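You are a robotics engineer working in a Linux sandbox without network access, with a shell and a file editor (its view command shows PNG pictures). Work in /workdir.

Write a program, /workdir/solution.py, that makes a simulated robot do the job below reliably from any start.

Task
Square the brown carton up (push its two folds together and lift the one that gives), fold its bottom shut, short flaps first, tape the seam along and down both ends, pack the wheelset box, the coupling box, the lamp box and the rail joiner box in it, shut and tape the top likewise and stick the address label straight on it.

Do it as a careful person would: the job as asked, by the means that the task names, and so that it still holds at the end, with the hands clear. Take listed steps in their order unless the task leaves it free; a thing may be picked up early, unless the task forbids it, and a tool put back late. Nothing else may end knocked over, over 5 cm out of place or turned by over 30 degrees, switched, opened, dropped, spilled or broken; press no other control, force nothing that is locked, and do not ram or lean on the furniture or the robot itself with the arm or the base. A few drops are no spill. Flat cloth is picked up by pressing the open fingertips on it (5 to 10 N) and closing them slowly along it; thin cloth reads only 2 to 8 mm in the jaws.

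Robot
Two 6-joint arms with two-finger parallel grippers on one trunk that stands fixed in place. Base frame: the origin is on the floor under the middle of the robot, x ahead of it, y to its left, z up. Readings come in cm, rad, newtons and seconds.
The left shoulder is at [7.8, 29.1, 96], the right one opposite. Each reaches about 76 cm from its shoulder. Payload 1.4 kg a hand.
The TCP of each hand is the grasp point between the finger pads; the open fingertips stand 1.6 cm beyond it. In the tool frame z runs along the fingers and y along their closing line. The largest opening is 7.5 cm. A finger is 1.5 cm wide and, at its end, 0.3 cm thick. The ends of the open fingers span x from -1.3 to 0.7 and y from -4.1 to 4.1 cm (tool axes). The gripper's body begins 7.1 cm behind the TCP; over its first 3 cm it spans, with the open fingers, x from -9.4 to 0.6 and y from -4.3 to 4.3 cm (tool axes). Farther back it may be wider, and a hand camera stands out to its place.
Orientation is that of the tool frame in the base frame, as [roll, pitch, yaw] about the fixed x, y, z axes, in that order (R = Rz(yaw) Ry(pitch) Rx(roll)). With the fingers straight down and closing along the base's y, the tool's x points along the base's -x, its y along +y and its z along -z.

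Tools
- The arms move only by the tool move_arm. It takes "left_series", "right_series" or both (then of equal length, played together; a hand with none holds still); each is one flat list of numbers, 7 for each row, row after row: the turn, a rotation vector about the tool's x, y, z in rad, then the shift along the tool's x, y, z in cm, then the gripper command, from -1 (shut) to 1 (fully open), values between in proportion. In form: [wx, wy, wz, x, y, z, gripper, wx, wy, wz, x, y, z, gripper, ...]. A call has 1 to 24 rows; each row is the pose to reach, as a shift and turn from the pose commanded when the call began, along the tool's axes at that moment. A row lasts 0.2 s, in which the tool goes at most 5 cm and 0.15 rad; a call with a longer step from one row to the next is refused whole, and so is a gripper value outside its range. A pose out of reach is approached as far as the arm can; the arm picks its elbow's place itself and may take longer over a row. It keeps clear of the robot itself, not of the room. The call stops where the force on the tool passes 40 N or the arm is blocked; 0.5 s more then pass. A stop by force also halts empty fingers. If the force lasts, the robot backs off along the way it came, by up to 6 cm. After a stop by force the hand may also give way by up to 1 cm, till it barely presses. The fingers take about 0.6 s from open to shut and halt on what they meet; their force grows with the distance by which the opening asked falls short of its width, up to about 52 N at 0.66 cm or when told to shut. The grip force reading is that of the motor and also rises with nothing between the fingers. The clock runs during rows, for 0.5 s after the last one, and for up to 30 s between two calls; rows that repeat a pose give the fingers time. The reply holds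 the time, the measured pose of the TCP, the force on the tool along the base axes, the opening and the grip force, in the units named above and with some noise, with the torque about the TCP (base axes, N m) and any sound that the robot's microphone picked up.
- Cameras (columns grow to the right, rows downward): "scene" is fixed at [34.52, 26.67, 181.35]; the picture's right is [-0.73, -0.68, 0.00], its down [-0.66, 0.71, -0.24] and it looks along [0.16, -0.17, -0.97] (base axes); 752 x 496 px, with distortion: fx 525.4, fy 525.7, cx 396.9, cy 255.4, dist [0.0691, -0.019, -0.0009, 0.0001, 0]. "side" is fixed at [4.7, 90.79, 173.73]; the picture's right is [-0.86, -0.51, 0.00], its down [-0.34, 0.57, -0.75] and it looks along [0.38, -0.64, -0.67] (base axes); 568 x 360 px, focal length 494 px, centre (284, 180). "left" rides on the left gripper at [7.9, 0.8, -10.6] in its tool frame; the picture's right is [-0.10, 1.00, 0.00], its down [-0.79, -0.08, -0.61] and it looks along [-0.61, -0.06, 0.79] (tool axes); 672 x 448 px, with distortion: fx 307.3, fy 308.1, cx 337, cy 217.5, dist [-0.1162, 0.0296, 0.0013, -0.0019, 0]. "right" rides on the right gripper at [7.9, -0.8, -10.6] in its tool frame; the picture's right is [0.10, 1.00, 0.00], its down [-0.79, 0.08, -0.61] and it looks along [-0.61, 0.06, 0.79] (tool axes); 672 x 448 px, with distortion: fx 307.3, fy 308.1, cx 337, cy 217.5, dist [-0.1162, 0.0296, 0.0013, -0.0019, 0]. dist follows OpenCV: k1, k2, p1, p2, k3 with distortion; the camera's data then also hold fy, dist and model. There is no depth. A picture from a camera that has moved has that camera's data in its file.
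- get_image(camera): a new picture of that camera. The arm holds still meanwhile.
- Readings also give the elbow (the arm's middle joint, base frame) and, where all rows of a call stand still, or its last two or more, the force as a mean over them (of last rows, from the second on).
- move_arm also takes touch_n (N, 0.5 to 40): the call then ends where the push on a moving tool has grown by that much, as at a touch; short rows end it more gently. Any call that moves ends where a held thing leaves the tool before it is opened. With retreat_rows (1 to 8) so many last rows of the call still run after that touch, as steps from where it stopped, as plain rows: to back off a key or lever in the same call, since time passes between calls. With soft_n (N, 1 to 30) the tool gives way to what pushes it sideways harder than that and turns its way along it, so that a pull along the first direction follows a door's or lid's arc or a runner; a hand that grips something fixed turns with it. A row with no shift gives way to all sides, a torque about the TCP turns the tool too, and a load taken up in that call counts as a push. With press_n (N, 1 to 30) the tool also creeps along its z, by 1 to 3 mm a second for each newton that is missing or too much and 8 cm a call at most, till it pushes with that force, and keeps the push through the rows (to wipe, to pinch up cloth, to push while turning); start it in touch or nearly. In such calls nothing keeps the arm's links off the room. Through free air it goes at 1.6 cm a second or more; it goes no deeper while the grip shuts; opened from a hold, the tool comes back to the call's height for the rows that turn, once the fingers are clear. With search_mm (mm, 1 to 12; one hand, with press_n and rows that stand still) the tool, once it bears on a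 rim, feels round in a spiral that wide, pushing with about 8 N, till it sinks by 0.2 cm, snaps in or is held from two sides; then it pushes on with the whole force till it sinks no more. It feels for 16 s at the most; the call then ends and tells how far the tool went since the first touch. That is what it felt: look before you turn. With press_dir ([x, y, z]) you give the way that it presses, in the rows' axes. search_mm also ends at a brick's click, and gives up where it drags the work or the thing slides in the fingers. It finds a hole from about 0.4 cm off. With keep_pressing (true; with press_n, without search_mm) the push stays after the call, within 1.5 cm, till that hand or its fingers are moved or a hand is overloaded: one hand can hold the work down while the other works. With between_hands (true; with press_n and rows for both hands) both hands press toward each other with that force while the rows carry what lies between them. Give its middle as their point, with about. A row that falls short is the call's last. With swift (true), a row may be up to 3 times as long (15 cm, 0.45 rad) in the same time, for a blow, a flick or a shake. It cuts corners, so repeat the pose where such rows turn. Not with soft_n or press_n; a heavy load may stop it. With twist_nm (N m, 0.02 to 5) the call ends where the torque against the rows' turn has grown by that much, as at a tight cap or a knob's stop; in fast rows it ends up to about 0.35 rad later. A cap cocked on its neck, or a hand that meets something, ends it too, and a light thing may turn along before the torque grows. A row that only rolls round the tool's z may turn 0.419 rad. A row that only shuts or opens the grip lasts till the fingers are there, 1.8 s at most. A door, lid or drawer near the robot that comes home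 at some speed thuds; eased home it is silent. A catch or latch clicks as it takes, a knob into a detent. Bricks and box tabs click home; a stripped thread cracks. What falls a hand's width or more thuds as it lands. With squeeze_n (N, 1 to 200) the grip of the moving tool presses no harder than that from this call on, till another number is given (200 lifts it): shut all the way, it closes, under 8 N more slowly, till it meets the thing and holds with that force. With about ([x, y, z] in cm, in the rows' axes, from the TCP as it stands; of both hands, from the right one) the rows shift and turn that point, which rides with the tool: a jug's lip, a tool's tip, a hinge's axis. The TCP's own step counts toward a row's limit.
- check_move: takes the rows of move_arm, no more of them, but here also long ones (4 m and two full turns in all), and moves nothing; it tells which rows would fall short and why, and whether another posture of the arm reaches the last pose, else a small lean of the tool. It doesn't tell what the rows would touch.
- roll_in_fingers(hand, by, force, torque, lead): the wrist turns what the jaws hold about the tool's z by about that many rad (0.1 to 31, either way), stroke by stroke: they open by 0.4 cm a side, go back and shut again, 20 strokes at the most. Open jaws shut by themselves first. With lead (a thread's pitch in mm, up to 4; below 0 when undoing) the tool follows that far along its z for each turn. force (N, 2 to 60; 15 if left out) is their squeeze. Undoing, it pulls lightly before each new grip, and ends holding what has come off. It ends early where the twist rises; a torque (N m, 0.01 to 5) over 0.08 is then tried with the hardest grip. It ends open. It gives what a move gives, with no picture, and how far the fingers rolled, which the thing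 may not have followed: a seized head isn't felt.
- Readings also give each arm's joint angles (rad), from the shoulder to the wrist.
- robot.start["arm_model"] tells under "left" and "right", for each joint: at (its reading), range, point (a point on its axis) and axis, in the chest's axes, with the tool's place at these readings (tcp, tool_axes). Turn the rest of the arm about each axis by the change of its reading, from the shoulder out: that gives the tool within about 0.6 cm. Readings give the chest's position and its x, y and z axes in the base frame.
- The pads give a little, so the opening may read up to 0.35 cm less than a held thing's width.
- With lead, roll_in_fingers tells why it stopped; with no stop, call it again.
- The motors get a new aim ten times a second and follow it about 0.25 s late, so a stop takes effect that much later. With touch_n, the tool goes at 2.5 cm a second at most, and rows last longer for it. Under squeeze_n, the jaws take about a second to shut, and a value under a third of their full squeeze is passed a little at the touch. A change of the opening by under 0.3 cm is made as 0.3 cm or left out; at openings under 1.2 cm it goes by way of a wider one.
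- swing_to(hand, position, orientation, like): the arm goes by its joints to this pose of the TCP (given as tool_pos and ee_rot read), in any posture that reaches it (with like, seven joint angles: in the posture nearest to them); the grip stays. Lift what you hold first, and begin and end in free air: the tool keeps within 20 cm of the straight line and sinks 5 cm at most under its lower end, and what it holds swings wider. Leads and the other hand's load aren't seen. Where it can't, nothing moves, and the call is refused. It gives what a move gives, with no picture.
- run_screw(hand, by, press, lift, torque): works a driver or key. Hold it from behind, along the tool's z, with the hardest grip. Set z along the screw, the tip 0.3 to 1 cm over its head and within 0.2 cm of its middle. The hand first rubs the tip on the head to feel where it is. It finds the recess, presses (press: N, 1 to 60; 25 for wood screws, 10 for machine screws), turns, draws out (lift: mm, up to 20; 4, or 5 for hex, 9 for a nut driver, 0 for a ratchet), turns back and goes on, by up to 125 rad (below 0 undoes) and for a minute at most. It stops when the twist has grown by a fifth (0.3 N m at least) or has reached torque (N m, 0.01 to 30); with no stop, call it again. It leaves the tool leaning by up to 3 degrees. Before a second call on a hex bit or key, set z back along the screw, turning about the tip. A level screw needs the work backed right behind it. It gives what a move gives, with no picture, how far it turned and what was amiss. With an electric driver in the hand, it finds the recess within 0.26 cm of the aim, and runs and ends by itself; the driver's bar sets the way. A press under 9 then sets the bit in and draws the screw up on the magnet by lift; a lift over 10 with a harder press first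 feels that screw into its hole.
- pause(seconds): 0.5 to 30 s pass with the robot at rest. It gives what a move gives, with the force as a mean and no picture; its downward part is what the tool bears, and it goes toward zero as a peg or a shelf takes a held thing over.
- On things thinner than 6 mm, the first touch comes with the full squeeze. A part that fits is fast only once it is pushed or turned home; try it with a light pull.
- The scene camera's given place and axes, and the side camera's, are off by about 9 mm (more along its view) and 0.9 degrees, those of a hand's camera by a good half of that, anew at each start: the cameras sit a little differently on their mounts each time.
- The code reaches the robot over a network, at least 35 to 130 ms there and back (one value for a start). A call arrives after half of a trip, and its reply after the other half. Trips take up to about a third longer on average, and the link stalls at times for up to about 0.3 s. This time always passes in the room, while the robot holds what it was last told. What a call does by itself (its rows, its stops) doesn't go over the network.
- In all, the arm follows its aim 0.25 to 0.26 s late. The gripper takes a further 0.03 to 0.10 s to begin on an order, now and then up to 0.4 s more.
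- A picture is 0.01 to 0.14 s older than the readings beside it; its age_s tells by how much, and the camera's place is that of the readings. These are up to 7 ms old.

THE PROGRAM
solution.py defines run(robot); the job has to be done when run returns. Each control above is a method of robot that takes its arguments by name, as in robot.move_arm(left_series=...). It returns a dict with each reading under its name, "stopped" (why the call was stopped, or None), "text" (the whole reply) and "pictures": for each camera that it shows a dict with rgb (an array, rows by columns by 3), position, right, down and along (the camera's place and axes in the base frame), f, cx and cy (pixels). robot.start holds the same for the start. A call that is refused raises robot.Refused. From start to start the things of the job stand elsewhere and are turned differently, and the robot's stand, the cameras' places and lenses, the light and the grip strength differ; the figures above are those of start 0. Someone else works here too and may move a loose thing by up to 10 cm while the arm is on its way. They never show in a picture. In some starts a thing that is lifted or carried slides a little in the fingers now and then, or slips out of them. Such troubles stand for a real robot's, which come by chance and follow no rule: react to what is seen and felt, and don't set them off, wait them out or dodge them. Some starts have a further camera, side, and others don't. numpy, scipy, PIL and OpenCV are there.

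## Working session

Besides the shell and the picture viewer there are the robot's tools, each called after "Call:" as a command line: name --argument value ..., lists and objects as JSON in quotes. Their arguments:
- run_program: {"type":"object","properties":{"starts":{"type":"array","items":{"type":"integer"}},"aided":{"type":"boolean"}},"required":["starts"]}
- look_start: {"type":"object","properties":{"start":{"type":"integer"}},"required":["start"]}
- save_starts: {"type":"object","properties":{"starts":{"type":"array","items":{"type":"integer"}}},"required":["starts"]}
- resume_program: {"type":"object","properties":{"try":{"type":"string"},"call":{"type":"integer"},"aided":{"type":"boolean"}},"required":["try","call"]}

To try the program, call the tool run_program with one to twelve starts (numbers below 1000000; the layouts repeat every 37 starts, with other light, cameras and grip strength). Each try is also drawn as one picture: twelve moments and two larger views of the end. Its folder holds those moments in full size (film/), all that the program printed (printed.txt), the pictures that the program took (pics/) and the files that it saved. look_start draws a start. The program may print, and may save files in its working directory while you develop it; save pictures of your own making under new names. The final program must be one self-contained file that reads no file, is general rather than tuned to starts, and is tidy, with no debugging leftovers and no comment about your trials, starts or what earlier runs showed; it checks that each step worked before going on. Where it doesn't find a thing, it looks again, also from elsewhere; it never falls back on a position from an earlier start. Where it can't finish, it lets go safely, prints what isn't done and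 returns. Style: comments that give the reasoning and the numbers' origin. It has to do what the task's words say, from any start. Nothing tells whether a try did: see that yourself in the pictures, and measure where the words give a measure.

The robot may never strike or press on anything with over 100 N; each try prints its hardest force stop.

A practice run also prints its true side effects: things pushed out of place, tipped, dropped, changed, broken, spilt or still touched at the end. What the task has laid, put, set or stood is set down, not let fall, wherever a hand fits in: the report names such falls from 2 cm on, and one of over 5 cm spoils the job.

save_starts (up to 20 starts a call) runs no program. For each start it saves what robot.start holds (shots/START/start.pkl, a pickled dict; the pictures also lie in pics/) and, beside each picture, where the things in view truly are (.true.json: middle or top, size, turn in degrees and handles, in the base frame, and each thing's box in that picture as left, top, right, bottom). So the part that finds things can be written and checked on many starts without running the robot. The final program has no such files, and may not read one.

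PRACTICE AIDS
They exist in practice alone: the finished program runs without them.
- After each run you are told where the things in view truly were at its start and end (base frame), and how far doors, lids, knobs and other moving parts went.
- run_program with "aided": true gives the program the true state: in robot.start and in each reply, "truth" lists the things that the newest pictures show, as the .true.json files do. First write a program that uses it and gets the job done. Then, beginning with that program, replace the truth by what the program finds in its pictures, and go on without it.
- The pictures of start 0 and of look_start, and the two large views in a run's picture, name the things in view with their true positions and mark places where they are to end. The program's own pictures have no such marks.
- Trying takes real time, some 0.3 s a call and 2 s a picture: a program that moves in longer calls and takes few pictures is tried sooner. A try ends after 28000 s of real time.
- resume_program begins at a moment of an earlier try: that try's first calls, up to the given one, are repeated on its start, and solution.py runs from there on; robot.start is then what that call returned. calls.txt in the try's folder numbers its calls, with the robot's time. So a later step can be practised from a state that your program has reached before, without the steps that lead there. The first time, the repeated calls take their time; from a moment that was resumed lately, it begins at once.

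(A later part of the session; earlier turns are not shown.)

```bash
cd /workdir && sed -n 520,900p src/f_job.py
```

```text
            self.rig.go(self.left, *goals[1:], step=0.8)
        return bool(goals)

    def drag_gun(self, gun):
        """Draws a lying gun past the carton and nearer, with the fingertips bearing on its
        roll; they shut on the knob there, if it is uppermost. Gives whether that can be done."""
        rig, hand = self.rig, self.left
        top = gun.at(HUB) + 2.7 * Z
        clear = self.gun_park.p[1] - 15 - gun.at(GUN_CORNERS)[:, 1].min()
        end = vec(self.front + 9, top[1] + clear, top[2])
        goals = length(end - top) > 6 and self.reach_out(
            [top + 4 * Z, top, top + (-4, max(clear, 0), 0), end, end + 5 * Z], 5.5)
        if goals:
            rig.travel({hand: goals[0]})
            lower = rig.feel({hand: goals[1]._replace(push=-10 * Z)}) * Z
            rig.grip(hand, 0, squeeze_n=200)
            rig.obstacles["gun"] = gun_blocks(gun._replace(p=gun.p + end - top))
            rig.go(hand, *[Goal(goal.p - lower, goal.R, -10 * Z) for goal in goals[2:4]], step=1)
            rig.go(hand, goals[3]._replace(p=goals[3].p - lower), goals[4])
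        return bool(goals)

    # -- Squaring -------------------------------------------------------------------------

    def lying_spot(self):
        """Where the hands get at the short flaps of the lying carton with their cameras
        between trunk and bench: far out, but short of the card, 35 cm behind the front."""
        return Place(vec(min(51.5, self.front + 20.5), np.clip(self.board_edge + 29, 20, 27), BENCH), -6)

    def flat_spot(self):
        """The right fingertip needs 4 cm between its fold and the board. If that puts the
        carton far to the left, it has to lie nearer for the right arm to reach."""
        x, y, _ = self.lying_spot().p
        more = max(self.board_edge + 29 - y, 0)
        return Place(vec(min(x, 51.5 - more), y + more, BENCH), min(more, 5) - 6)

    def drag_flat(self, target):
        """Slides the flat carton with a fingertip on each of its upper walls."""
        def tip(style, place, height, force=0):
            x, y, azimuth, tilt = style
            R = aim(azimuth, tilt)
            return Goal(place.at(x, y, height) - 0.6 * R[:, 0], R, -force * Z, 0)

        styles = {hand: self.rig.choose(
            hand, [(x, y, azimuth, tilt) for tilt in (15, 30, 45) for x in (0, -4)],
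            lambda style: [tip(style, place, height) for place in (self.places["flat carton"], target)
                           for height in (1, 5)], without=("flat carton",))
            for hand, y, azimuth in ((self.left, 5, -10), (self.right, -19, 40))}

        def tips(place, height, force=0):
            return {hand: tip(style, place, height, force) for hand, style in styles.items()}

        flat = self.reach_for("flat carton", partial(tips, height=5), "scene")
        stations = tips(flat, 1.3), tips(flat, 0.9, 6), tips(target, 0.9, 6), tips(target, 1.3), tips(target, 5)
        self.rig.move({hand: [goals[hand] for goals in stations] for hand in styles}, step=1)
        self.note("flat carton", target)
        self.search("flat carton")

    def square(self):
        if self.carton is None:
            self.open_flat()
        self.lean_over()
        self.see_carton("shear")
        if abs(self.carton.shear) > 12:
            raise Snag("the carton doesn't stay square")

    def open_flat(self):
        """The right fingertip has to bear on its fold at the height of the crease, about a
        centimetre above where it bears on the bench; only then do the two layers part.
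        Lower, the carton is lifted shut; higher, the fingertip slips over it."""
        height = 0.95
        for _ in range(8):
            if self.places["flat carton"].differs(self.flat_spot(), 2, 4):
                self.drag_flat(self.flat_spot())
            change = self.raise_wall(height)
            if not change:
                return
            height += change
            self.search("flat carton")
        raise Snag("the flat carton doesn't open")

    def raise_wall(self, height):
        """Pushes the folds together and lifts the right one till its wall is upright; the
        left fingertip stands on the bench as a stop. If the carton stays flat, it gives how
        much higher the next try should be."""
        rig, left, right = self.rig, self.left, self.right
        stop_pose = rz(15) @ ry(-12) @ aim(-90, 24, 90)
        low_pose = rz(-12) @ ry(-14) @ rx(30) @ aim(0, 0)
        wall = 2 * HALF_X

        def beside(flat, up=2.2):
            return {left: Goal(flat.at(0.3, HALF_Y + 1.5, up), flat.R @ stop_pose, gap=0),
                    right: Goal(flat.at(0.3, -HALF_Y - wall - 1.5, up), flat.R @ low_pose, gap=0)}

        def squeeze(*stations):
            """Lifts and pushes; gives how far apart the folds then are."""
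            rig.move({left: [Goal(stop, left.goal.R, -0.6 * force * along - 6 * Z) for _, force in stations],
                      right: [Goal(start + up * Z, flat.R @ low_pose, force * along) for up, force in stations]},
                     step=0.5)
            return length(right.tip - left.tip)

        def arc(angle, high_pose):
            # The creases push back with 8 N at first and 4 N at last. Only a harder push,
            # aimed toward the other fold, keeps the lower wall on the bench.
            push = rx(-0.7 * angle) @ Y * np.interp(angle, (35, 70), (12, 7))
            return Goal(start - 0.5 * Z + (along * (1 - cos(angle)) + Z * sin(angle)) * wall,
                        flat.R @ blend(low_pose, high_pose, (angle - 20) / 60), flat.R @ push)

        def let_go(change):
            rig.move({hand: [Goal(hand.tip - hand.goal.R[:, 2], hand.goal.R), goal]
                      for hand, goal in beside(flat, 4).items()})
            return change

        flat = self.reach_for("flat carton", beside, "scene")
        along = flat.R @ Y
        rig.move({hand: [goal._replace(push=-4 * Z)] for hand, goal in beside(flat, 0.2).items()}, step=0.5)
        rig.go(left, Goal(left.tip, left.goal.R, -6 * Z))
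        rig.settle(right, Goal(right.tip + height * Z, right.goal.R), within=0.07)
        rig.shift(right, 3.6 * along, step=0.5)
        stop, start = left.tip, right.tip
        flat_length = squeeze((1, 4), (2.5, 4))
        # The creases give at 10 to 16 N.
        if flat_length < 2 * HALF_Y + wall - 1.5 or squeeze((2.5, 10), (2.5, 19)) < flat_length - 2.5:
            return let_go(-0.2)
        squeeze((2.5, 12))
        high_pose = rig.choose(right, [rz(5) @ ry(-a) @ rx(b) @ aim(0, 0) for a, b in ((32, 32), (38, 37), (44, 42))],
                               lambda pose: [arc(a, pose) for a in (50, 90)], without=("flat carton",))
        rig.go(right, arc(20, high_pose), arc(35, high_pose), step=1)
        # With the wall raised by 35 degrees, the folds are 1.6 cm closer than when flat;
        # the harder push adds 0.5 cm to that in the readings.
        closer = flat_length - length(right.tip - left.tip)
        if not 1.1 < closer < 3.5:
            rig.go(right, arc(15, high_pose), Goal(start, flat.R @ low_pose, along * 2), step=1)
            return let_go(0.16 if closer < 2 else -0.12)
        # The stop has to make way for the left wall. Friction on the bench takes over.
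        bear = flat.R @ vec(0, 2, -11)
        rig.go(right, *[arc(a, high_pose) for a in range(45, 80, 10)], arc(82, high_pose)._replace(push=bear), step=1.2)
        rig.go(left, Goal(stop + 0.5 * Z + along, left.goal.R), Goal(stop + 3 * Z + 4 * along, left.goal.R))
        rig.go(right, arc(90, high_pose)._replace(push=bear), step=1.2)
        del rig.obstacles["flat carton"]
        self.note_carton(Carton(Place(start + along * (wall + HALF_Y + 0.3) - flat.R @ X * 0.3, flat.yaw), True, False))
        return 0

    def lean_over(self):
        """The creases spring back by about 50 degrees. So the carton is leant 45 degrees
        past square by a fingertip on its upper wall, and kept so while they creep."""
        rig, left, right = self.rig, self.left, self.right
        place, begin = self.carton.place, int(90 + self.carton.shear)
        pose = place.R @ ry(-25) @ aim(-90, 20, 90)
        # The creases of the lower wall lie one card up, and the fingertip two more above that.
        pivot = vec(*place.at(0, -2 - HALF_X * sin(self.carton.shear), 0)[:2], BENCH + 2 * CARD)

        def on_top(angle, radius):
            return Goal(pivot + place.R @ vec(0, -cos(angle), sin(angle)) * radius, pose, gap=0)

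        top = on_top(begin, 2 * HALF_X)
        rig.travel({left: top._replace(p=top.p + 3 * Z)})
        pivot += (0.3 - rig.feel({left: top._replace(p=top.p + 0.3 * Z, push=-5 * Z)})) * Z
        if length(right.tip - place.p) < 20:
            rig.shift(right, 1.5 * Z - place.R @ Y * 3)
        rig.go(left, *[on_top(a, 13.9) for a in range(begin, 125, 10)], on_top(130, 14.1), on_top(136, 14.1), step=1.2)
        rig.pause(10)
        rig.go(left, *[on_top(a, 14.3) for a in (130, 120, 110, 100, 88)], on_top(88, 18), step=1.2)
        self.note_carton(self.carton._replace(shear=0))

    # -- Turning --------------------------------------------------------------------------

    def tumble(self, grip, radius, after):
        """A quarter turn, near side up. The carton is pinched between two fingertips on its
        end walls, at grip (x and z), off its centre of mass toward the side that is to come
        up. Lifted by radius, it swings round under its own weight; it is set down as after.
        """
        after = after.grounded()
        end = Place(after.place.at(grip[1], 0, -grip[0]), after.place.yaw)
        # Swinging, the far side reaches out by the radius, which must stay short of the card.
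        # The hands sag by 0.4 cm, and the carton creeps down in the pinch by up to 1 cm.
        high = Place(vec(min(end.p[0] - 2, 61 - radius), end.p[1], BENCH + radius + 2.2), end.yaw)

        def path(place):
            start = Place(place.at(grip[0], 0, grip[1]), place.yaw)
            return [start, Place(start.p + (high.p - start.p) * (0.4, 0.15, 0.5), start.yaw), high,
                    Place(end.p + end.R @ vec(-1.5, 0, 1.2), end.yaw), Place(end.p + 0.1 * Z, end.yaw)]

        # 4 N hold the carton's 1 N with room to spare, and still let it swing.
        self.attitudes = [after, self.carton._replace(place=after.place).grounded()]
        self.carry(path, 4)
        self.note_carton(after)
        self.see_carton()
        if self.carton.lying != after.lying:
            raise Snag("the carton has swung back")

    def bring(self, spot, distance=3, angle=8):
        """Slides the carton to a spot, unless it is about there."""
        target = self.carton._replace(place=spot).grounded()
        if self.carton.place.differs(target.place, distance, angle):
            self.carry(lambda place: [place, target.place], 6)
            self.note_carton(target)
            self.see_carton(*() if target.foot_shut else ["shear"])

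    def carry(self, path, force):
        """Pinches the end walls and takes the line between the fingertips along a path,
        which is a function of the carton's place."""
        rig = self.rig

        def touch(hand, style, axis, half, force=0):
            azimuth, tilt = style
            R = aim(axis.yaw / 2 - hand.side * azimuth, tilt, 90 * hand.side)
            # The corner on the camera's side is the one that touches.
            return Goal(axis.at(0, hand.side * half, 0) - 0.7 * R[:, 0], R, axis.R @ Y * -hand.side * force, 0)

        styles = {hand: rig.choose(hand, [(first - less, tilt) for tilt in (70, 62, 54) for less in (0, 8, 16)],
                                   lambda style: [touch(hand, style, axis, half) for axis in path(self.carton.place)
                                                  for half in (END, END + 3)], without=("carton",))
                  for hand, first in ((self.left, 65), (self.right, 72))}

        def pinch(axis, half, force=0):
            return {hand: touch(hand, style, axis, half, force) for hand, style in styles.items()}

        def follow(stations):
            rig.move({hand: [goals[hand] for goals in stations] for hand in styles}, step=1)

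        axes = path(self.approach(lambda place: pinch(path(place)[0], END + 3)))
        half = END - rig.feel(pinch(axes[0], END, force), before=0.9, beyond=1.3, stride=0.3)
        follow([pinch(axis, half, force) for axis in axes[1:3]])
        if axes[3:]:
            rig.pause(2)   # for the swing to die down
            follow([pinch(axis, half, force) for axis in axes[3:]])
        follow([pinch(axes[-1], half + away) for away in (1, 3.5)])

    def work_spot(self, least_y=14, from_board=16.5):
        return Place(vec(np.clip(self.front + 10, 45, 48), max(least_y, self.board_edge + from_board), 0), WORK_YAW)

    def standing_spot(self):
        """Where the carton is stood up; the right wrist can't follow it round to the working yaw."""
        return Place(self.work_spot(from_board=13.5).p - X, -6)

    def packing_spot(self):
        """Farther left, to leave room for handing the boxes over."""
        return self.work_spot(25, 28)._replace(yaw=-16)

    def stand_up(self):
        """The open tube would shear in a pinch, so each hand grips a short flap. The wrists
        pitch through only half the turn; then they take a new grip, one after the other."""
        if not self.carton.lying:
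            return
        rig = self.rig

        def on_flap(hand, start, spot, grip, turned, up=0.7, out=0, gap=None):
            """A grip is how far across the flap it is, and the tilt it would have at no turn."""
            across, tilt = grip
            middle = start.p + (spot.p - start.p) * min(turned / 45, 1)
            middle[2] = BENCH + OPEN * sin(turned) + (MID_X + CARD / 2) * cos(turned) + up
            R = rz(start.yaw + (spot.yaw - start.yaw) * turned / 90) @ ry(turned)
            return Goal(middle + R @ vec(2.6 - OPEN - out, hand.side * MID_Y, across), R @ aim(0, tilt), gap=gap)

        def easiest(spot, grips, stations):
            """The best grip for each hand, and the ease of the one that is worse off."""
            def goals(hand, grip):
                return [on_flap(hand, self.carton.place, spot, grip, *station) for station in stations]

            best = {hand: rig.choose(hand, grips, partial(goals, hand), without=("carton",)) for hand in rig.hands}
            return best, min(rig.ease(hand, goals(hand, grip), without=("carton",)) for hand, grip in best.items())

        # Low on the flap at first, for the fingers' slanted backs to clear the upper flap.
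        def first_grips(spot):
            return easiest(spot, [(-4.8, tilt) for tilt in (72, 68, 65, 62)], ((0, 0, 3.5), (0, 0), (45,)))

        def second_grips(spot):
            return easiest(spot, [(across, tilt) for across in (1, -2) for tilt in range(108, 145, 5)],
                           ((45,), (90,), (90, 0.2, 3)))

        spot = self.standing_spot()
        spots = [Place(spot.p + X * x, spot.yaw + yaw) for x in (1, -1) for yaw in (-6, 0, 6)]
        spot = max(spots, key=lambda spot: min(second_grips(spot)[1], 0.7))
        if first_grips(spot)[1] < 0.15:
            self.bring(self.lying_spot(), 0)
        if self.carton.shear < -6:
            self.square()
        first, second = first_grips(spot)[0], second_grips(spot)[0]
        start = self.approach(lambda place: {
            hand: on_flap(hand, place, spot, grip, 0, 8, 4.5, 4.5) for hand, grip in first.items()})

        def together(grips, *stations, **options):
            rig.move({hand: [on_flap(hand, start, spot, grip, *station) for station in stations]
                      for hand, grip in grips.items()}, **options)

        together(first, (0, 0, 3.5), (0, 0))
        for hand in rig.hands:
            self.grip_card(hand)
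        self.attitudes = [self.carton._replace(place=spot, lying=lying).grounded() for lying in (True, False)]
        together(first, *[(turned,) for turned in (0, 15, 30, 45)], step=1.2)
        for hand, grip in second.items():
            rig.grip(hand, 2)
            together({hand: grip}, (45,))
            self.grip_card(hand)
        together(second, (60,), (75,), (90,), (90, 0.2), step=1.2)
        self.note_carton(self.carton._replace(place=spot, lying=False))
        together(second, (90, 0.2, 0, 3), (90, 0.2, 0, 3))
        rig.move({hand: [Goal(hand.goal.p - 6 * hand.goal.R[:, 2], hand.goal.R)] for hand in rig.hands})
        self.see_carton("shear")
        if self.carton.lying:
            raise Snag("the carton has fallen back")

    def grip_card(self, hand):
        self.rig.grip(hand, 0, squeeze_n=200)
        if hand.width < 0.12:
            raise Snag("the fingers missed the flap")

    def turn_over(self):
        """Two more quarter turns. The open flaps draw the centre of mass 1.1 cm their way."""
        spot = self.packing_spot()
        spot.p[1] = min(spot.p[1], 26)   # farther left, the hand would come down on the gun
        if not self.carton.foot_shut:
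            self.tumble((-4, -1.1), np.hypot(OPEN - 1.1, MID_X + 4), Carton(spot, True, True))
        if self.carton.lying:
            self.tumble((-3.4, 0), np.hypot(SHUT + 3.4, MID_X), Carton(spot, False, True))

    # -- Folding --------------------------------------------------------------------------

    def fold_short_flaps(self):
        """A push on one flap would slide the light carton, so each is first creased while
        the other hand backs the opposite wall. They spring back by two fifths of their
        deepest fold, so both are then pushed as far into the carton as they go."""
        for hand in self.rig.hands:
            if getattr(self.carton, hand.name) < 30:
                self.push_short_flaps([hand], 84)
        self.push_short_flaps(self.rig.hands, 134)
        if min(self.carton.left, self.carton.right) < 62:
            raise Snag("a short flap stands up again")

    def push_short_flaps(self, pushers, deepest):
        if self.carton.foot_shut:
            self.bring(self.work_spot())
        else:
            self.bring(self.standing_spot(), 4, 16)   # sliding may shear the open tube
        rig = self.rig
        begin = {hand: getattr(self.carton, hand.name) for hand in pushers}
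        fingers = hand_points(0)
        fingers = fingers[fingers[:, 2] > -8] + 0.3 * X

        def on_flap(hand, style, place, angle, force=5.5, off=0):
            if hand in pushers:
                # A crease yields at about 30 N cm, 27 degrees from where it rests.
                angle, radius = max(angle, begin[hand]), np.interp(angle, (40, 60), (5, 5.6))
                force = min(force, 0.2 * (angle - begin[hand]))
            else:
                angle, radius, force = 0, -1.5, min(force, 0.2 * angle) * cos(angle)
            azimuth, roll, x = style
            R = aim(-hand.side * azimuth, np.interp(angle, (60, 134), (60, 34)), hand.side * roll)
            inward = -hand.side * Y
            outward, normal = inward * sin(angle) + Z * cos(angle), Z * sin(angle) - inward * cos(angle)
            points = fingers @ R.T
            stands_off = -(points @ normal)[points @ outward + radius < FLAP].min()
            tip = (vec(x, hand.side * MID_Y, SHORT_HINGE) + outward * radius
                   + normal * (stands_off + CARD / 2 + off) + 0.3 * R[:, 0])
            return Goal(place.at(*tip), place.R @ R, place.R @ -normal * force, 0)

        # Only these slants keep the hand between the long flaps and off the end wall.
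        styles = {hand: rig.choose(hand, [(54, 50, 0), (50, 45, 0.3), (46, 48, 0.2)],
                                   lambda style: [on_flap(hand, style, self.carton.place, a, off=off)
                                                  for a, off in ((0, 3), (70, 3), (90, 0), (deepest, 0))],
                                   without=("carton",))
                  for hand in rig.hands}
        place = self.approach(lambda place: {hand: on_flap(hand, styles[hand], place, 0, off=3) for hand in rig.hands})

        def fold(stations, step):
            rig.move({hand: [on_flap(hand, styles[hand], place, *station) for station in stations]
                      for hand in rig.hands}, step=step)

        self.note_carton(self.carton._replace(**{hand.name: 0.58 * deepest for hand in pushers}))
        fold([(a,) for a in (0, *range(14, deepest + 1, 10))], 0.7)
        rig.pause(2)
        fold([(share * deepest, force) for share, force in ((0.9, 4), (0.78, 2), (0.67, 1), (0.56, 0))]
             + [(0.52 * deepest, 0, 2), (35, 0, 4)], 1.5)
        self.see_carton("shear", "left", "right")

    def fold_long_flaps(self):
        """Creases the long flaps, the far one first, so that they lean well in."""
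        if min(self.carton.left, self.carton.right) < 62:
            self.fold_short_flaps()
        self.bring(self.work_spot())
        for name, side in (("far", 1), ("near", -1)):
```

```bash
cd /workdir && sed -n 900,1270p src/f_job.py
```

```text
        for name, side in (("far", 1), ("near", -1)):
            if getattr(self.carton, name) < 28:
                self.roll_flap(name, side)
                self.see_carton("near", "far")
            if getattr(self.carton, name) < 28:
                raise Snag(f"the {name} flap stands up again")

    def roll_flap(self, name, side):
        """Takes a long flap by its right corner and rolls it in about its crease. A push
        would slide the light carton; a twist doesn't. The short flaps' edges would jam the
        first long flap, so the left hand keeps them down till that flap lies over them."""
        rig, left, right = self.rig, self.left, self.right
        begin = getattr(self.carton, name)

        def corner(place, tilt, angle, out=0, force=0, gap=None):
            R = ry(-side * angle)
            tip = vec(side * MID_X, 0, LONG_HINGE) + R @ vec(0, -8 - out, 5.2)
            return Goal(place.at(*tip), place.R @ R @ aim(90, tilt), -force * Z, gap)

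        def bar(place, style, back=0):
            # Leaning, the fingers' slanted backs lie level across the gap, on both short flaps.
            # High up, the wrist has to tilt forward.
            lean, azimuth, x = style
            R = place.R @ ry(-lean - 2.5 * max(back - 6, 0)) @ aim(azimuth - 90, 41, 180)
            return Goal(place.at(x, -5.4, SHORT_HINGE - 0.4) + back * (0.8 * Z + 0.3 * place.R @ Y), R, gap=0)

        def roll(*angles):
            """The crease's 35 N cm would tip the carton, if the hand didn't bear down."""
            rig.go(right, *[corner(place, tilt, max(a, begin), force=5) for a in angles], step=0.7)

        def ease_in(angle):
            # A free flap bends the wrist by 4 degrees; a jammed one pries the fingers apart.
            roll(angle)
            if length(rotvec(right.R.T @ right.goal.R)) > np.radians(7) or right.width > 0.42:
                rig.go(right, corner(place, tilt, begin), step=0.8)
                raise Snag("the flap is jammed")

        tilt = rig.choose(right, (78, 70, 62), lambda tilt: [
            corner(self.carton.place, tilt, a, out, gap=4.5) for a, out in ((0, 6), (45, 6), (80, 0))],
            without=("carton",))
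        style = rig.choose(left, ((8, 8, 0.5), (16, 4, 0.5), (24, 0, 1.5)), lambda style: [
            bar(self.carton.place, style, back) for back in (0, 6, 14)], without=("carton",))
        first = side > 0

        def ready(place):
            goals = {right: corner(place, tilt, begin, out=6, gap=4.5)}
            return {left: bar(place, style, 12), **goals} if first else goals

        place = self.approach(ready)
        if first:
            rig.go(left, bar(place, style, 5))
            rig.go(left, bar(place, style)._replace(push=-4 * Z), step=0.7)
        rig.go(right, corner(place, tilt, begin))
        self.grip_card(right)
        roll(begin)
        ease_in(16)
        ease_in(32)
        if first:
            rig.go(left, *[bar(place, style, back) for back in (2, 6, 14)])
        self.note_carton(self.carton._replace(**{name: 42}))
        roll(45, 58, 70, 82)
        rig.go(right, *[corner(place, tilt, a, force=force) for a, force in ((68, 3), (56, 1), (45, 0))], step=1.2)
        rig.grip(right, 2.5)
        rig.shift(right, place.R @ Y * -6)

    # -- Taping ---------------------------------------------------------------------------

    def tape(self):
        """One hand holds the gun, so the other can't both keep the two flaps down and stay
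        out of its way. It keeps them down from the right while their left half is taped;
        then it only has to steady the carton for the whole strip."""
        if len(self.carton.taped) < len(STRETCHES):
            self.fold_long_flaps()
            self.take_gun()
            if min(self.carton.near, self.carton.far) < 80:
                self.tack()
            self.lay_strip()
            self.lay_gun_down()
        self.see_carton()

    def roller(self, y, z, lean, push=(0, 0)):
        """The roller at y and z in the seam's plane. Lean is how far the gun's handle is
        ahead of it; the push is along y and z."""
        place = self.carton.place
        return Goal(place.at(0, y, z), place.R @ rx(-lean) @ aim(0, 90), place.R @ vec(0, *push))

    def stroke(self, *stations, step=0.5):
        """Rolls through the stations; gives how often tape was heard coming off the roll."""
        before = self.rig.heard["rip"]
        self.rig.go(self.left, *[self.roller(*station) for station in stations], step=step)
        return self.rig.heard["rip"] - before

    def note_tape(self, stretch, rips):
        """The roll is heard every 2 to 4 cm of tape that sticks."""
        if rips >= (4 if stretch == "seam" else 1):
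            self.carton = self.carton._replace(taped={stretch, *self.carton.taped})

    def tail(self):
        """How low the roller goes on the end walls: on the second seam, not onto the first one's tape."""
        return 0.8 if self.carton.foot_shut else -0.2

    def tack(self):
        rig, left, right = self.rig, self.left, self.right
        top = SHUT + ROLLER_RADIUS

        def astride(place, tilt, angle, force=0, up=0):
            # Each finger's lower corner stays on its flap 5.6 cm from the crease.
            R = place.R @ aim(90, tilt)
            x = MID_X - 5.6 * sin(angle) + CARD / 2 * cos(angle)
            z = LONG_HINGE + 5.6 * cos(angle) + CARD / 2 * sin(angle) + up
            return Goal(place.at(0, -5, z) - 0.7 * R[:, 0], R, -force * Z, min(2 * x, WIDE))

        tilt = rig.choose(right, (56, 64), lambda tilt: [
            astride(self.carton.place, tilt, a, up=up) for a, up in ((40, 4), (90, 0))], without=("carton",))
        place = self.approach(lambda place: {right: astride(place, tilt, 40, up=4)})
        rig.go(right, *[astride(place, tilt, a, force) for a, force in (
            (40, 0), (50, 3), (60, 7), (70, 10), (80, 12), (90, 14))], step=0.6)
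        # Under this load the carton may sway on its open flaps, and the tape only takes
        # within 1.4 cm of the seam.
        self.note_carton(self.carton._replace(near=90, far=90, left=90, right=90).mended(self.look()))
        rig.travel({left: self.roller(3, top + 3.5, 38)})
        self.check_grip()
        top -= rig.feel({left: self.roller(2.5, top, 38, (0, -8))}, before=1.2, stride=0.5)
        rips = self.stroke((9.6, top, 38, (1, -8))) + self.down_left_end()
        rig.shift(right, NOTHING, 4 * Z - place.R @ Y * 3, step=1)
        if rips < 3:
            raise Snag("the tape didn't take")

    def down_left_end(self):
        """Lifts off at the left edge (rolling over it, the roller would drop), starts again
        right under it, rolls down and leans the blade onto the wall to cut."""
        top = self.carton.place.local(self.left.p)[2]
        wall, high, low = END + ROLLER_RADIUS, top - 2, top - 5.8 + self.tail()
        self.stroke((10.4, top + 0.5, 45), (wall + 1.5, top + 0.4, 55), (wall + 1.8, high, 58), step=0.8)
        wall -= self.rig.feel({self.left: self.roller(wall, high, 58, (-6, 0))}, before=0.8)
        cuts = self.rig.heard["snap"]
        rips = self.stroke((wall, low, 58, (-6, -1)))
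        for lean in (33, 22):
            self.stroke((wall + 0.2, low, lean, (-4, 0)))
            if self.rig.heard["snap"] > cuts:
                self.note_tape("left end", rips)
                break
        self.stroke((wall + 4, low + 1, 30), (wall + 8, top + 4, 20), step=2)
        if self.rig.heard["snap"] == cuts:
            raise Snag("the tape wasn't cut")
        return rips

    def lay_strip(self):
        rig, left, right = self.rig, self.left, self.right
        top, wall = SHUT + ROLLER_RADIUS, -END - ROLLER_RADIUS

        def steady(place, azimuth, up=0, force=0):
            return Goal(place.at(5, -6, SHUT + 0.65 + up), place.R @ aim(azimuth, 75, -10), -force * Z, 0)

        azimuth = rig.choose(right, (117, 112, 107), lambda azimuth: [
            steady(self.carton.place, azimuth, up) for up in (0, 3)], without=("carton",))
        self.note_carton(self.carton.mended(self.look()))
        place = self.approach(lambda place: {right: steady(place, azimuth, 3)})
        rig.feel({right: steady(place, azimuth, force=13)})
        self.note_carton(self.carton.mended(self.look()))
        rig.travel({left: self.roller(wall - 2, top + 1, 15)})   # leaning, the roll clears the right arm
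        self.stroke((wall - 2, 3, 12), (wall - 2.2, self.tail(), 0), step=1.5)
        self.check_grip()
        wall += rig.feel({left: self.roller(wall, self.tail(), 0, (6, 0))}, before=1.2, beyond=2.5, stride=0.6)
        self.note_tape("right end", self.stroke((wall, 4.2, 0, (6, 0))))
        # Still pushing, the roller climbs over the edge and springs onto the top.
        self.stroke((wall + 0.7, 5, 0, (4, 0)), (wall + 0.7, 5.8, 0, (4, 0)), (wall + 2.3, top + 0.2, 0, (2, 0)))
        seam = self.stroke((wall + 3.1, top, 3, (1, -4)), (wall + 4.1, top, 8, (1, -8)), (-4, top, 15, (1, -8)),
                           (2, top, 25, (1, -8)))
        top = place.local(left.p)[2]
        self.note_tape("seam", seam + self.stroke((6, top, 30, (1, -8)), (9.6, top, 38, (1, -8))))
        self.down_left_end()
        rig.shift(right, NOTHING, 4 * Z, step=1)
        for stretch in STRETCHES:
            if stretch not in self.carton.taped:
                raise Snag(f"the tape didn't take on the {stretch}")

    # -- Packing --------------------------------------------------------------------------

    def pack(self, name):
        """Only the right arm reaches the board, and only the left one down into the carton:
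        the box is handed over by way of the bench. The boxes go side by side on the floor,
        since a pile would be in the short flaps' way."""
        end, row = ((1, 1), (-1, 1), (1, -1), (-1, -1))[list(BOXES).index(name)]
        self.put_boxes_down()
        if name in self.lost:
            self.search(name)
        self.lost.add(name)
        if not self.is_packed(name):
            self.bring(self.packing_spot())
            if self.left_grasp(name, self.places[name], end)[1] < 0.4:
                self.hand_over(name, end)
            self.put_in(name, end, row)
            self.search(name)
            self.see_carton()
            if not self.is_packed(name):
                raise Snag(f"the {name} is not in the carton")
        del self.rig.obstacles[name]

    def is_packed(self, name):
        return self.ground(self.places[name].p) == BENCH + 2 * CARD

    def from_above(self, name, place, end, lean, up=0, tilt=0):
        """The left hand on a box that lies along the x of place. Only leaning, with its
        camera raised toward the carton's end, does the hand fit between the flaps."""
        long, wide, high = self.sizes[name]
        return Goal(place.at(end * min(1.4, long / 2 - 1.6), 0, high - 1) + up * Z,
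                    place.R @ rx(-tilt) @ ry(-end * lean) @ aim(0, 0, 90 + 90 * end), gap=wide + 2.6)

    def left_grasp(self, name, place, end):
        """How the left hand best takes a box, as a function of the height above it, and
        how easy that is."""
        def ease(grasp):
            return self.rig.ease(self.left, [grasp(0), grasp(4.5)], without=(name, "board"))

        grasps = [partial(self.from_above, name, place._replace(yaw=place.yaw + about), end, lean)
                  for lean in (PACKING_LEAN, 8) for about in (0, 180)]
        grasp = max(grasps, key=lambda grasp: min(ease(grasp), 0.6))
        return grasp, ease(grasp)

    def right_grasp(self, name, place, style, up=0):
        """The right hand on a box from behind: tilt, turn against the box, place along it."""
        tilt, skew, x = style
        _, wide, high = self.sizes[name]
        return Goal(place.at(x, 0, high - 1.3) + up * Z, aim(place.yaw + skew, tilt),
                    gap=WIDE if skew else wide + 2.8)

    def grasp_box(self, hand, name, goal):
        rig, box = self.rig, self.places[name]
        rig.go(hand, goal, step=1.2)
        rig.grip(hand, 0, squeeze_n=18)
        if abs(hand.width - self.sizes[name][1]) > 0.6:
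            rig.grip(hand, goal.gap)
            rig.shift(hand, 6 * Z)
            raise Snag(f"the fingers missed the {name}")
        del rig.obstacles[name]
        # Its refuge is over the bench to the left of the carton, where it hides nothing.
        hand.take(name, [(*(box.at(x, 0, 1.6) - goal.p) @ goal.R, 2) for x in (-2, 0, 2)],
                  Goal(vec(self.front + 8, self.carton.place.p[1] + 24 * hand.side, 92), aim(0, 15)))
        hand.source = goal._replace(gap=0), box
        rig.shift(hand, 4.5 * Z)

    def set_box_down(self, hand, goal, place, play):
        name = hand.holds
        self.rig.feel({hand: goal._replace(push=-2 * Z, gap=0)}, before=0.8, stride=0.4)
        hand.let_go()
        self.note(name, place)
        self.rig.grip(hand, self.sizes[name][1] + play)

    def put_boxes_down(self):
        """Takes a box that a snag has left in a hand back to where it came from."""
        for hand in self.rig.hands:
            if hand.holds in BOXES:
                goal, place = hand.source
                self.rig.travel({hand: goal._replace(p=goal.p + 3.5 * Z)})
                self.set_box_down(hand, goal, place, 2)
                self.rig.shift(hand, 4.5 * Z)

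    def hand_over(self, name, end):
        rig, right = self.rig, self.right
        long = self.sizes[name][0]
        spots = [Place(vec(self.front + x, max(self.board_edge + 5.5, y), BENCH), yaw)
                 for y in (3, 0, -3) for x in (5, 7, 3) for yaw in (40, 25, 55, 70)]
        spot = rig.choose(self.left, spots, lambda spot: [
            self.from_above(name, spot, end, PACKING_LEAN, up) for up in (0, 4.5)])

        def at_spot(style, up=0):
            tilt, _, x = style   # the fingers turn a box their way as they shut
            return self.right_grasp(name, spot, (tilt, 0, x), up)

        def easiest(place):
            place = place._replace(yaw=fold_angle(place.yaw - 20, 180) + 20)
            styles = [(tilt, skew, x) for skew in (0, 15, -15, 28) for x in (0, 1.3 - long / 2)
                      for tilt in (20, 28, 35, 42, 48)]
            return place, rig.choose(right, styles, lambda style: [
                goal for up in (0, 4.5) for goal in (self.right_grasp(name, place, style, up), at_spot(style, up))],
                without=(name, "board"))

        box, style = easiest(self.reach_for(
            name, lambda place: {right: self.right_grasp(name, *easiest(place), 4.5)}, "right"))
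        self.grasp_box(right, name, self.right_grasp(name, box, style))
        rig.travel({right: at_spot(style, 3.5)._replace(gap=0)})
        self.set_box_down(right, at_spot(style), spot, 2)
        rig.shift(right, 4.5 * Z)
        self.search(name)

    def put_in(self, name, end, row):
        rig, hand = self.rig, self.left
        box = self.reach_for(name, lambda place: {hand: self.left_grasp(name, place, end)[0](4.5)}, "left")
        self.grasp_box(hand, name, self.left_grasp(name, box, end)[0](0))
        offset = min(1.4, self.sizes[name][0] / 2 - 1.6)

        def slot(place, x):
            return Place(place.at(x, end * (6.2 - offset), 2 * CARD - SHUT), place.yaw + 90)

        # High up, the wrist has to tilt forward. The tips go out to their row once the hand's
        # body is between the walls; there, only these tilts keep both it and the motor on the
        # back of the wrist off the flaps.
        x, tilt = (3.1, 17) if row > 0 else (-2.2, 1)
        stations = (1.5, 18, 18), (1.3, 11, 12), (0.8, 6, 6), (x, 3, tilt), (x, 0.1 + 0.03 * tilt, tilt)

        def way_in(place):
            return [self.from_above(name, slot(place, x), end, PACKING_LEAN, up, tilt)._replace(gap=None)
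                    for x, up, tilt in stations]

        place = self.approach(lambda place: {hand: way_in(place)[0]})
        *way, floor = way_in(place)
        self.way_out, self.places[name] = way[::-1], slot(place, x)
        rig.go(hand, *way[1:], step=1.2)
        self.set_box_down(hand, floor, slot(place, x), 1.2)
        rig.go(hand, *self.way_out, step=2)
        self.way_out = []

    # -- The label ------------------------------------------------------------------------

    def stick_label(self):
        """The right hand draws the label off its feeder and holds it over the near flap. It
        would stay on that hand's finger, so the left one presses it on before it is let go."""
        rig, left, right = self.rig, self.left, self.right
        held = 1.6 - LABEL[0] / 2   # the fingertips reach 1.6 cm over its end

        def at_end(label, tilt, back=0, up=0, gap=None):
            return Goal(label.at(held - back, 0, up), aim(label.yaw, tilt, -90), gap=gap)

        tilt = rig.choose(right, (78, 72, 66, 60), lambda tilt: [
            at_end(self.places["label"], tilt, back, gap=3) for back in (0, 4)], without=("label",))
        label = self.reach_for("label", lambda label: {right: at_end(label, tilt, 4, gap=3)}, "scene")
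        rig.go(right, at_end(label, tilt), step=1)
        rig.grip(right, 0, squeeze_n=200)
        rig.go(right, at_end(label, tilt, 3.5, 0.5), at_end(label, tilt, 4, 7), step=0.8)
        right.take("label", [(x, -z * 0.3, z, 1) for x in (-3.5, 3.5) for z in (0, 5, 9.5)], right.goal)

        def target(place):
            return Place(place.at(-2.9, 0, SHUT), place.yaw + 90)

        goal = target(self.approach(lambda place: {right: at_end(target(place), 76, up=5)}))
        rig.go(right, at_end(goal, 76, up=1), step=0.8)
        pose = self.carton.place.R @ aim(-20, 25)

        def dab(along, across, force=0, up=0):
            return Goal(goal.at(along, across, up + 0.3), pose, -force * Z, 0)

        rig.travel({left: dab(4, 0, up=3)})
        rig.feel({left: dab(4, 0, 8)})
        bare = self.left.goal.p[2] - dab(0, 0).p[2]
        rig.grip(right, 1)
        right.let_go()
        rig.go(right, at_end(goal, 76, 4, 0.9), at_end(goal, 76, 9, 4), step=0.6)
        rig.shift(left, NOTHING, 2 * Z)
        self.rest(right)
        for along in (4.4, 2.2, 0, -2.2, -4.4):
            rig.go(left, *[dab(along, across, force, bare + up) for across in (0, -2.5, 2.5)
                           for force, up in ((0, 1.5), (0, 0), (8, 0), (0, 0), (0, 1.5))], step=1)
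        rig.shift(left, 4 * Z)
        self.rest()


def run(robot):
    job = Job(robot)
    steps = job.steps()
    for done, (_, step) in enumerate(steps):
        try:
            job.attempt(step)
        except Snag as snag:
            job.give_up()
            print(f"Stopped, since {snag}. Not done: {'; '.join(name for name, _ in steps[done:])}.")
            return
    print("The carton is packed, taped and labelled.")
```

```bash
cd /workdir && cat src/a_base.py src/c_rig.py
```

```text
"""Makes up the brown carton, packs the four boxes in it, tapes it and labels it.

Lengths are in cm, forces in N and angles in degrees unless they are joint angles (rad).
"""
import copy
import re
from collections import Counter, namedtuple
from functools import partial
from itertools import permutations, product

import cv2
import numpy as np
from scipy.spatial.transform import Rotation

X, Y, Z = np.eye(3)
LEVEL = np.eye(3)

# ---------------------------------------------------------------------------------------
# The things of the job, as measured on the bench
# ---------------------------------------------------------------------------------------

BENCH = 80.0                  # height of the bench top

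# The carton's own axes: x across it, y along the seam, z toward the open end.
HALF_X, HALF_Y = 7.25, 10.5   # half the inside; the walls' creases lie on their inner faces
CARD = 0.35                   # thickness of the card
MID_X, MID_Y = HALF_X + CARD / 2, HALF_Y + CARD / 2   # the flaps hinge in the card's middle
END = HALF_Y + CARD           # from the middle to the outside of an end wall
LONG_HINGE = 4.6              # from the middle of the walls to the long flaps' creases
SHORT_HINGE = 4.25            # the short flaps' creases lie one card lower
FLAP = 7.25                   # from crease to free edge
SHUT = LONG_HINGE + CARD / 2  # from the middle to the outside of a shut end
OPEN = LONG_HINGE + FLAP      # from the middle to the edges of an open end
TAPE = 4.8                    # width of the tape

BOXES = {                     # in the order of packing: colour, then length, width, height
    "wheelset box": ("blue", (7.0, 4.0, 3.4)),
    "coupling box": ("red", (6.2, 4.2, 2.4)),
    "lamp box": ("green", (7.2, 3.6, 2.8)),
    "rail joiner box": ("yellow", (5.2, 3.6, 2.6)),
}
BOARD = (42.0, 19.0, 1.4)     # carries the boxes and the label feeder
LABEL = (11.4, 7.6)
LABEL_Z = 88.9                # it lies on top of its feeder...
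OVERHANG = 2.4                # ...and one end stands out by this much


class Snag(Exception):
    """A step did not go as it should."""


# ---------------------------------------------------------------------------------------
# Small geometry
# ---------------------------------------------------------------------------------------

def vec(*values):
    return np.array(values, float)


def turn(rotvec):
    return Rotation.from_rotvec(rotvec).as_matrix()


def rotvec(R):
    return Rotation.from_matrix(R).as_rotvec()


def rx(angle):
    return turn(X * np.radians(angle))


def ry(angle):
    return turn(Y * np.radians(angle))


def rz(angle):
    return turn(Z * np.radians(angle))


def sin(angle):
    return np.sin(np.radians(angle))


def cos(angle):
    return np.cos(np.radians(angle))


def length(v):
    return np.linalg.norm(v, axis=-1)


def bearing(v):
    return np.degrees(np.arctan2(v[1], v[0]))


def fold_angle(angle, period=360):
    """The same direction, within half a period of zero."""
    return (angle + period / 2) % period - period / 2


def blend(R0, R1, share):
    return R0 @ turn(rotvec(R0.T @ R1) * np.clip(share, 0, 1))


def aim(azimuth, tilt, roll=0):
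    """Fingers tilted from straight down toward an azimuth. Unrolled, the camera is below."""
    return rz(azimuth) @ ry(-tilt) @ rz(roll) @ np.diag([-1.0, 1.0, -1.0])


class Place(namedtuple("Place", "p yaw")):
    """Where a thing stands and how it is turned about the vertical."""

    @property
    def R(self):
        return rz(self.yaw)

    def at(self, x, y, z):
        return self.p + self.R @ vec(x, y, z)

    def local(self, point):
        return (point - self.p) @ self.R

    def differs(self, other, distance, angle):
        return length(self.p - other.p) > distance or abs(self.yaw - other.yaw) > angle


Block = namedtuple("Block", "p R half")   # a cuboid: middle, axes, half its size


def block(place, middle, size):
    return Block(place.at(*middle), place.R, vec(*size) / 2)


def in_blocks(points, blocks):
    """The points in the axes of each block, as (..., block, 3), and the blocks' half sizes."""
    middles, axes, halves = (np.array(part) for part in zip(*blocks))
    return np.einsum("...bi,bij->...bj", points[..., None, :] - middles, axes), halves


def distances(points, blocks):
    """From each point to each block; below zero inside."""
    local, halves = in_blocks(points, blocks)
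    beyond = np.abs(local) - halves
    return length(np.maximum(beyond, 0)) + np.minimum(beyond.max(-1), 0)


# ---------------------------------------------------------------------------------------
# Moving the hands
# ---------------------------------------------------------------------------------------

WIDE = 7.5          # the largest opening
NOTHING = vec(0, 0, 0)

# A waypoint: where the hand's working point is to be, the tool's axes, the force that the
# point is to exert there, and the opening (None leaves it as it is).
Goal = namedtuple("Goal", "p R push gap", defaults=(NOTHING, None))


class Hand:
    def __init__(self, name, side):
        self.name, self.side = name, side
        self.arm = Arm(side)      # as it truly is, once it has been calibrated
        self.nominal = Arm(side)  # as the robot takes it to be
        self.gap = WIDE           # the opening last asked for
        self.point = NOTHING      # the working point, in the tool's axes from the fingertips
        self.source = None        # where it took a box from
        self.take(None, (), None)

    def take(self, name, cargo, refuge, weight=(NOTHING, NOTHING)):
        """Cargo is the thing as balls; the refuge a goal where it is out of the way."""
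        self.holds, self.cargo, self.refuge, self.weight = name, cargo, refuge, weight

    def let_go(self):
        self.take(None, (), None)
        self.work_with(NOTHING)

    def read(self, reply):
        R = Rotation.from_euler("xyz", reply[self.name + "_ee_rot"]).as_matrix()
        self.reading = vec(*reply[self.name + "_tool_pos"]) + TIP * R[:, 2], R
        self.joints = self.nominal.inverse(*self.reading)[0]
        self.tip, self.R = self.arm.forward(self.joints)[:2]
        self.width = reply[self.name + "_gripper_width"]

    def correct(self, errors):
        self.arm = Arm(self.side, errors)
        self.tip, self.R = self.arm.forward(self.joints)[:2]
        self.goal = Goal(self.p, self.R)

    @property
    def p(self):
        """Where the working point is, by the readings."""
        return self.tip + self.R @ self.point

    def restart(self):
        """The robot takes the measured pose as its new command after a stop."""
        self.command = self.reading
        self.goal = Goal(self.p, self.R)

    def recover_command(self):
        """A hand that was bearing on something springs away after a stop, so its reading
        was not its command. In free air the two agree, but for some millimetres."""
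        p, R = self.command_for(Goal(self.p, self.R))
        if length(p - self.command[0]) > 0.6 or length(rotvec(R.T @ self.command[1])) > 0.035:
            self.command, self.goal = (p, R), Goal(self.p, self.R)

    def joints_for(self, goal):
        return self.arm.inverse(goal.p - goal.R @ self.point, goal.R)

    def work_with(self, point):
        self.goal = self.goal._replace(p=self.goal.p + self.goal.R @ (point - self.point))
        self.point = point

    def command_for(self, goal):
        joints, room = self.joints_for(goal)
        if room < -0.15:
            raise Snag(f"the {self.name} hand can't reach {goal.p.round()}")
        return self.nominal.forward(self.arm.brace(joints, [self.weight, (self.point, -goal.push)]))[:2]

    def bulk(self, joints, gap=None):
        return self.arm.bulk(joints, self.gap if gap is None else gap, self.cargo)

    def eases(self, goals, blocks, cargo=()):
        """For a table of goals: 1 where the arm has 8 degrees of room in its joints and 1.5 cm
        of air; less as it gets tight, below 0 where it doesn't work."""
        joints, room = self.joints_for(goals)
        ease = np.minimum(np.degrees(room) / 8, 1)
        for some in np.array_split(np.flatnonzero(ease > -1), len(ease) // 500 + 1):
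            middles, radii = self.arm.bulk(joints[some], goals.gap, cargo)
            ease[some] = np.minimum(ease[some], (distances(middles, blocks) - radii[:, None]).min((1, 2)) / 1.5)
        return ease

    def covers(self):
        """Blocks that stand for this arm where it may hide something from a camera."""
        links = self.arm.forward(self.joints)[2]
        upper = np.linspace(self.arm.turret, links[0], 5)
        parts = [((-4.4, 0, -11), (5.5, 5.5, 3)), ((-4.4, 0, -18), (3.6, 3.6, 4)),
                 ((5.5, 0, -13.2), (5.2, 2, 2))]
        for y in (-self.width / 2 - 0.5, self.width / 2 + 0.5):
            parts += [((-1.5, y, -1.5), (2.5, 0.7, 1.7)), ((-3.5, y, -5.5), (4.5, 1.5, 2.5))]
        return ([Block(self.tip + self.R @ middle, self.R, vec(*half)) for middle, half in parts]
                + [Block(p, LEVEL, vec(3.8, 3.8, 3.8)) for p in (*links, *upper)])


class Rig:
    """The two arms, and what they have to keep clear of."""

    def __init__(self, robot):
        self.robot = robot
        self.left, self.right = self.hands = Hand("left", 1), Hand("right", -1)
        self.obstacles = {}
        self.heard = Counter()
        self.read(robot.start)
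        for hand in self.hands:
            hand.restart()

    def read(self, reply):
        for hand in self.hands:
            hand.read(reply)
        for sounds in re.findall(r"heard: (.*)", reply["text"]):
            self.heard.update(re.findall(r"\w+", sounds))

    def other(self, hand):
        return self.right if hand is self.left else self.left

    def blocks(self, without=()):
        return [b for name, group in self.obstacles.items() if name not in without for b in group]

    def pause(self, seconds):
        self.read(self.robot.pause(seconds=seconds))

    def send(self, goals, **options):
        """Plays one row for each goal."""
        rows = {hand: [] for hand in goals}
        last = {hand: hand.command for hand in goals}
        for step in zip(*goals.values()):
            ahead = {hand: hand.command_for(goal) for hand, goal in zip(goals, step)}
            # Bracing can lengthen a row beyond the 5 cm and 0.15 rad allowed.
            parts = max(int(max(length(ahead[h][0] - last[h][0]) / 4.6,
                                length(rotvec(last[h][1].T @ ahead[h][1])) / 0.145)) + 1 for h in goals)
            for hand, goal in zip(goals, step):
                (p0, R0), (p1, R1) = last[hand], ahead[hand]
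                rows[hand] += [(p0 + (p1 - p0) * share, blend(R0, R1, share), goal)
                               for share in np.arange(1, parts + 1) / parts]
            last = ahead
        for first in range(0, len(next(iter(rows.values()))), 24):
            series = {}
            for hand in goals:
                p0, R0 = hand.command
                series[hand.name + "_series"] = [
                    float(number) for p, R, goal in rows[hand][first:first + 24]
                    for number in (*rotvec(R0.T @ R), *((p - TIP * R[:, 2] - p0) @ R0 + TIP * Z),
                                   np.clip(2 * goal.gap / WIDE - 1, -1, 1))]
            reply = self.robot.move_arm(**series, **options)
            self.read(reply)
            for hand in goals:
                p, R, hand.goal = rows[hand][first:first + 24][-1]
                hand.command, hand.gap = (p, R), hand.goal.gap
            if reply["stopped"]:
                for hand in self.hands:
                    hand.restart()
                raise Snag("a move was stopped: " + reply["stopped"][:60])
            short = [hand for hand in goals if re.search(
                rf"^{hand.name}.*(out of reach|would meet)", reply["text"], re.MULTILINE)]
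            for hand in short:
                hand.restart()
            if short:
                raise Snag(f"the {short[0].name} hand fell short of its pose")

    def move(self, paths, step=1.5, **options):
        """Takes the hands together through their goals, along straight lines of step cm a row."""
        goals = {hand: [hand.goal._replace(gap=hand.gap)] for hand in paths}
        for targets in zip(*paths.values()):
            starts = [goals[hand][-1] for hand in paths]
            # The force changes by 3 N a row at the most, so that it doesn't come as a blow.
            count = max(int(max(length(b.p - a.p) / step, length(b.push - a.push) / 3,
                                length(rotvec(a.R.T @ b.R)) / min(0.08 * step, 0.13))) + 1
                        for a, b in zip(starts, targets))
            for hand, a, b in zip(paths, starts, targets):
                gap = a.gap if b.gap is None else b.gap
                goals[hand] += [Goal(a.p + (b.p - a.p) * share, blend(a.R, b.R, share),
                                     a.push + (b.push - a.push) * share, a.gap + (gap - a.gap) * share)
                                for share in np.arange(1, count + 1) / count]
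        self.send({hand: rows[1:] for hand, rows in goals.items()}, **options)

    def go(self, hand, *goals, **options):
        self.move({hand: goals}, **options)

    def shift(self, hand, *offsets, **options):
        """Moves the hand by these offsets from its last goal, and lets its push go."""
        p, R = hand.goal[:2]
        self.go(hand, *[Goal(p + offset, R) for offset in offsets], **options)

    def grip(self, hand, gap, **options):
        self.send({hand: [hand.goal._replace(gap=gap)] * 3}, **options)

    def settle(self, hand, goal, within=0.1):
        """Goes to a goal in free air and takes out what the joints' friction leaves over."""
        self.go(hand, goal, step=1)
        for _ in range(2):
            if length(goal.p - hand.p) > within:
                self.go(hand, goal._replace(p=hand.goal.p + 0.8 * (goal.p - hand.p)))

    def feel(self, goals, before=1.0, beyond=2.0, stride=0.4):
        """Edges the hands along their pushes till they meet something near their goals, and
        leaves them bearing on it. Gives how much farther off it was, averaged over the hands.

        The force reading is swamped by friction, but a hand that stops following is plain.
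        """
        ways = {hand: goal.push / length(goal.push) for hand, goal in goals.items()}

        def at(depth):
            return {hand: [goal._replace(p=goal.p + ways[hand] * depth, push=NOTHING)]
                    for hand, goal in goals.items()}

        def reached():
            return np.mean([(hand.p - goal.p) @ ways[hand] for hand, goal in goals.items()])

        # The run-up turns the joints' friction the way it will act from here on.
        self.move({hand: far + at(-before)[hand] for hand, far in at(-before - 1).items()}, step=0.8)
        last = reached()
        lag = np.clip(-before - last, 0, 0.4)
        for depth in np.arange(stride - before, beyond, stride):
            self.move(at(depth))
            if reached() - last < 0.45 * stride:
                offset = reached() + lag
                self.move({hand: [goal._replace(p=goal.p + ways[hand] * offset)]
                           for hand, goal in goals.items()})
                return offset
            last = reached()
        raise Snag("nothing was felt where it should be")

    def travel(self, goals):
        """Takes the hands to their goals, one after the other, clear of everything known."""
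        if not self.try_travel(goals):
            raise Snag("there is no way for " + " and ".join(
                f"the {hand.name} hand to {goal.p.round()}" for hand, goal in goals.items()))

    def try_travel(self, goals):
        # 2.5 cm cover the arm's errors and cut corners with ease, 1.2 cm will just do.
        for margin, order in product((2.5, 1.2), permutations(goals)):
            routes = self.routes({hand: goals[hand] for hand in order}, margin)
            if routes:
                for hand, rows in routes.items():
                    self.send({hand: rows})
                return True
        return False

    def routes(self, goals, margin):
        postures = {hand: hand.joints for hand in self.hands}
        routes = {}
        for hand, goal in goals.items():
            gap = hand.gap if goal.gap is None else goal.gap
            end, room = hand.joints_for(goal)
            if room < -0.04:
                return None
            other = self.other(hand).bulk(postures[self.other(hand)])
            # The robot itself stops an arm that comes within 1 cm of the other one.
            route = air_between(hand.arm.bulk(end, gap), other) > 1 and find_route(
                postures[hand], end, partial(hand.bulk, gap=max(gap, hand.width)), self.blocks(), other, margin)
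            if not route:
                return None
            postures[hand] = end
            # Rows as long as a row may be, evenly spaced along the route.
            joints = np.vstack([np.linspace(a, b, 40) for a, b in zip(route, route[1:])])
            tips, axes, _ = hand.arm.forward(joints)
            turns = length(rotvec(np.swapaxes(axes[:-1], 1, 2) @ axes[1:]))
            way = np.cumsum([0, *np.maximum(length(np.diff(tips, axis=0)) / 4, turns / 0.13) + 1e-9])
            marks = np.linspace(0, way[-1], int(way[-1]) + 2)[1:]
            tips, axes, _ = hand.arm.forward(np.column_stack([np.interp(marks, way, q) for q in joints.T]))
            routes[hand] = [Goal(tip + R @ hand.point, R, NOTHING, gap) for tip, R in zip(tips, axes)]
        return routes

    def ease(self, hand, goals, without=()):
        """How easy the hardest of these goals is. The bench is left to the goals themselves."""
        table = Goal(np.array([g.p for g in goals]), np.array([g.R for g in goals]),
                     gap=hand.gap if goals[0].gap is None else goals[0].gap)
        return hand.eases(table, self.blocks(("bench", *without)), hand.cargo).min()

    def choose(self, hand, styles, goals_of, without=()):
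        """The first style of doing something that is easy for the arm, or else the easiest."""
        best = None, -np.inf
        for style in styles:
            ease = self.ease(hand, goals_of(style), without)
            if ease == 1:
                return style
            best = max(best, (style, ease), key=lambda pair: pair[1])
        return best[0]
```

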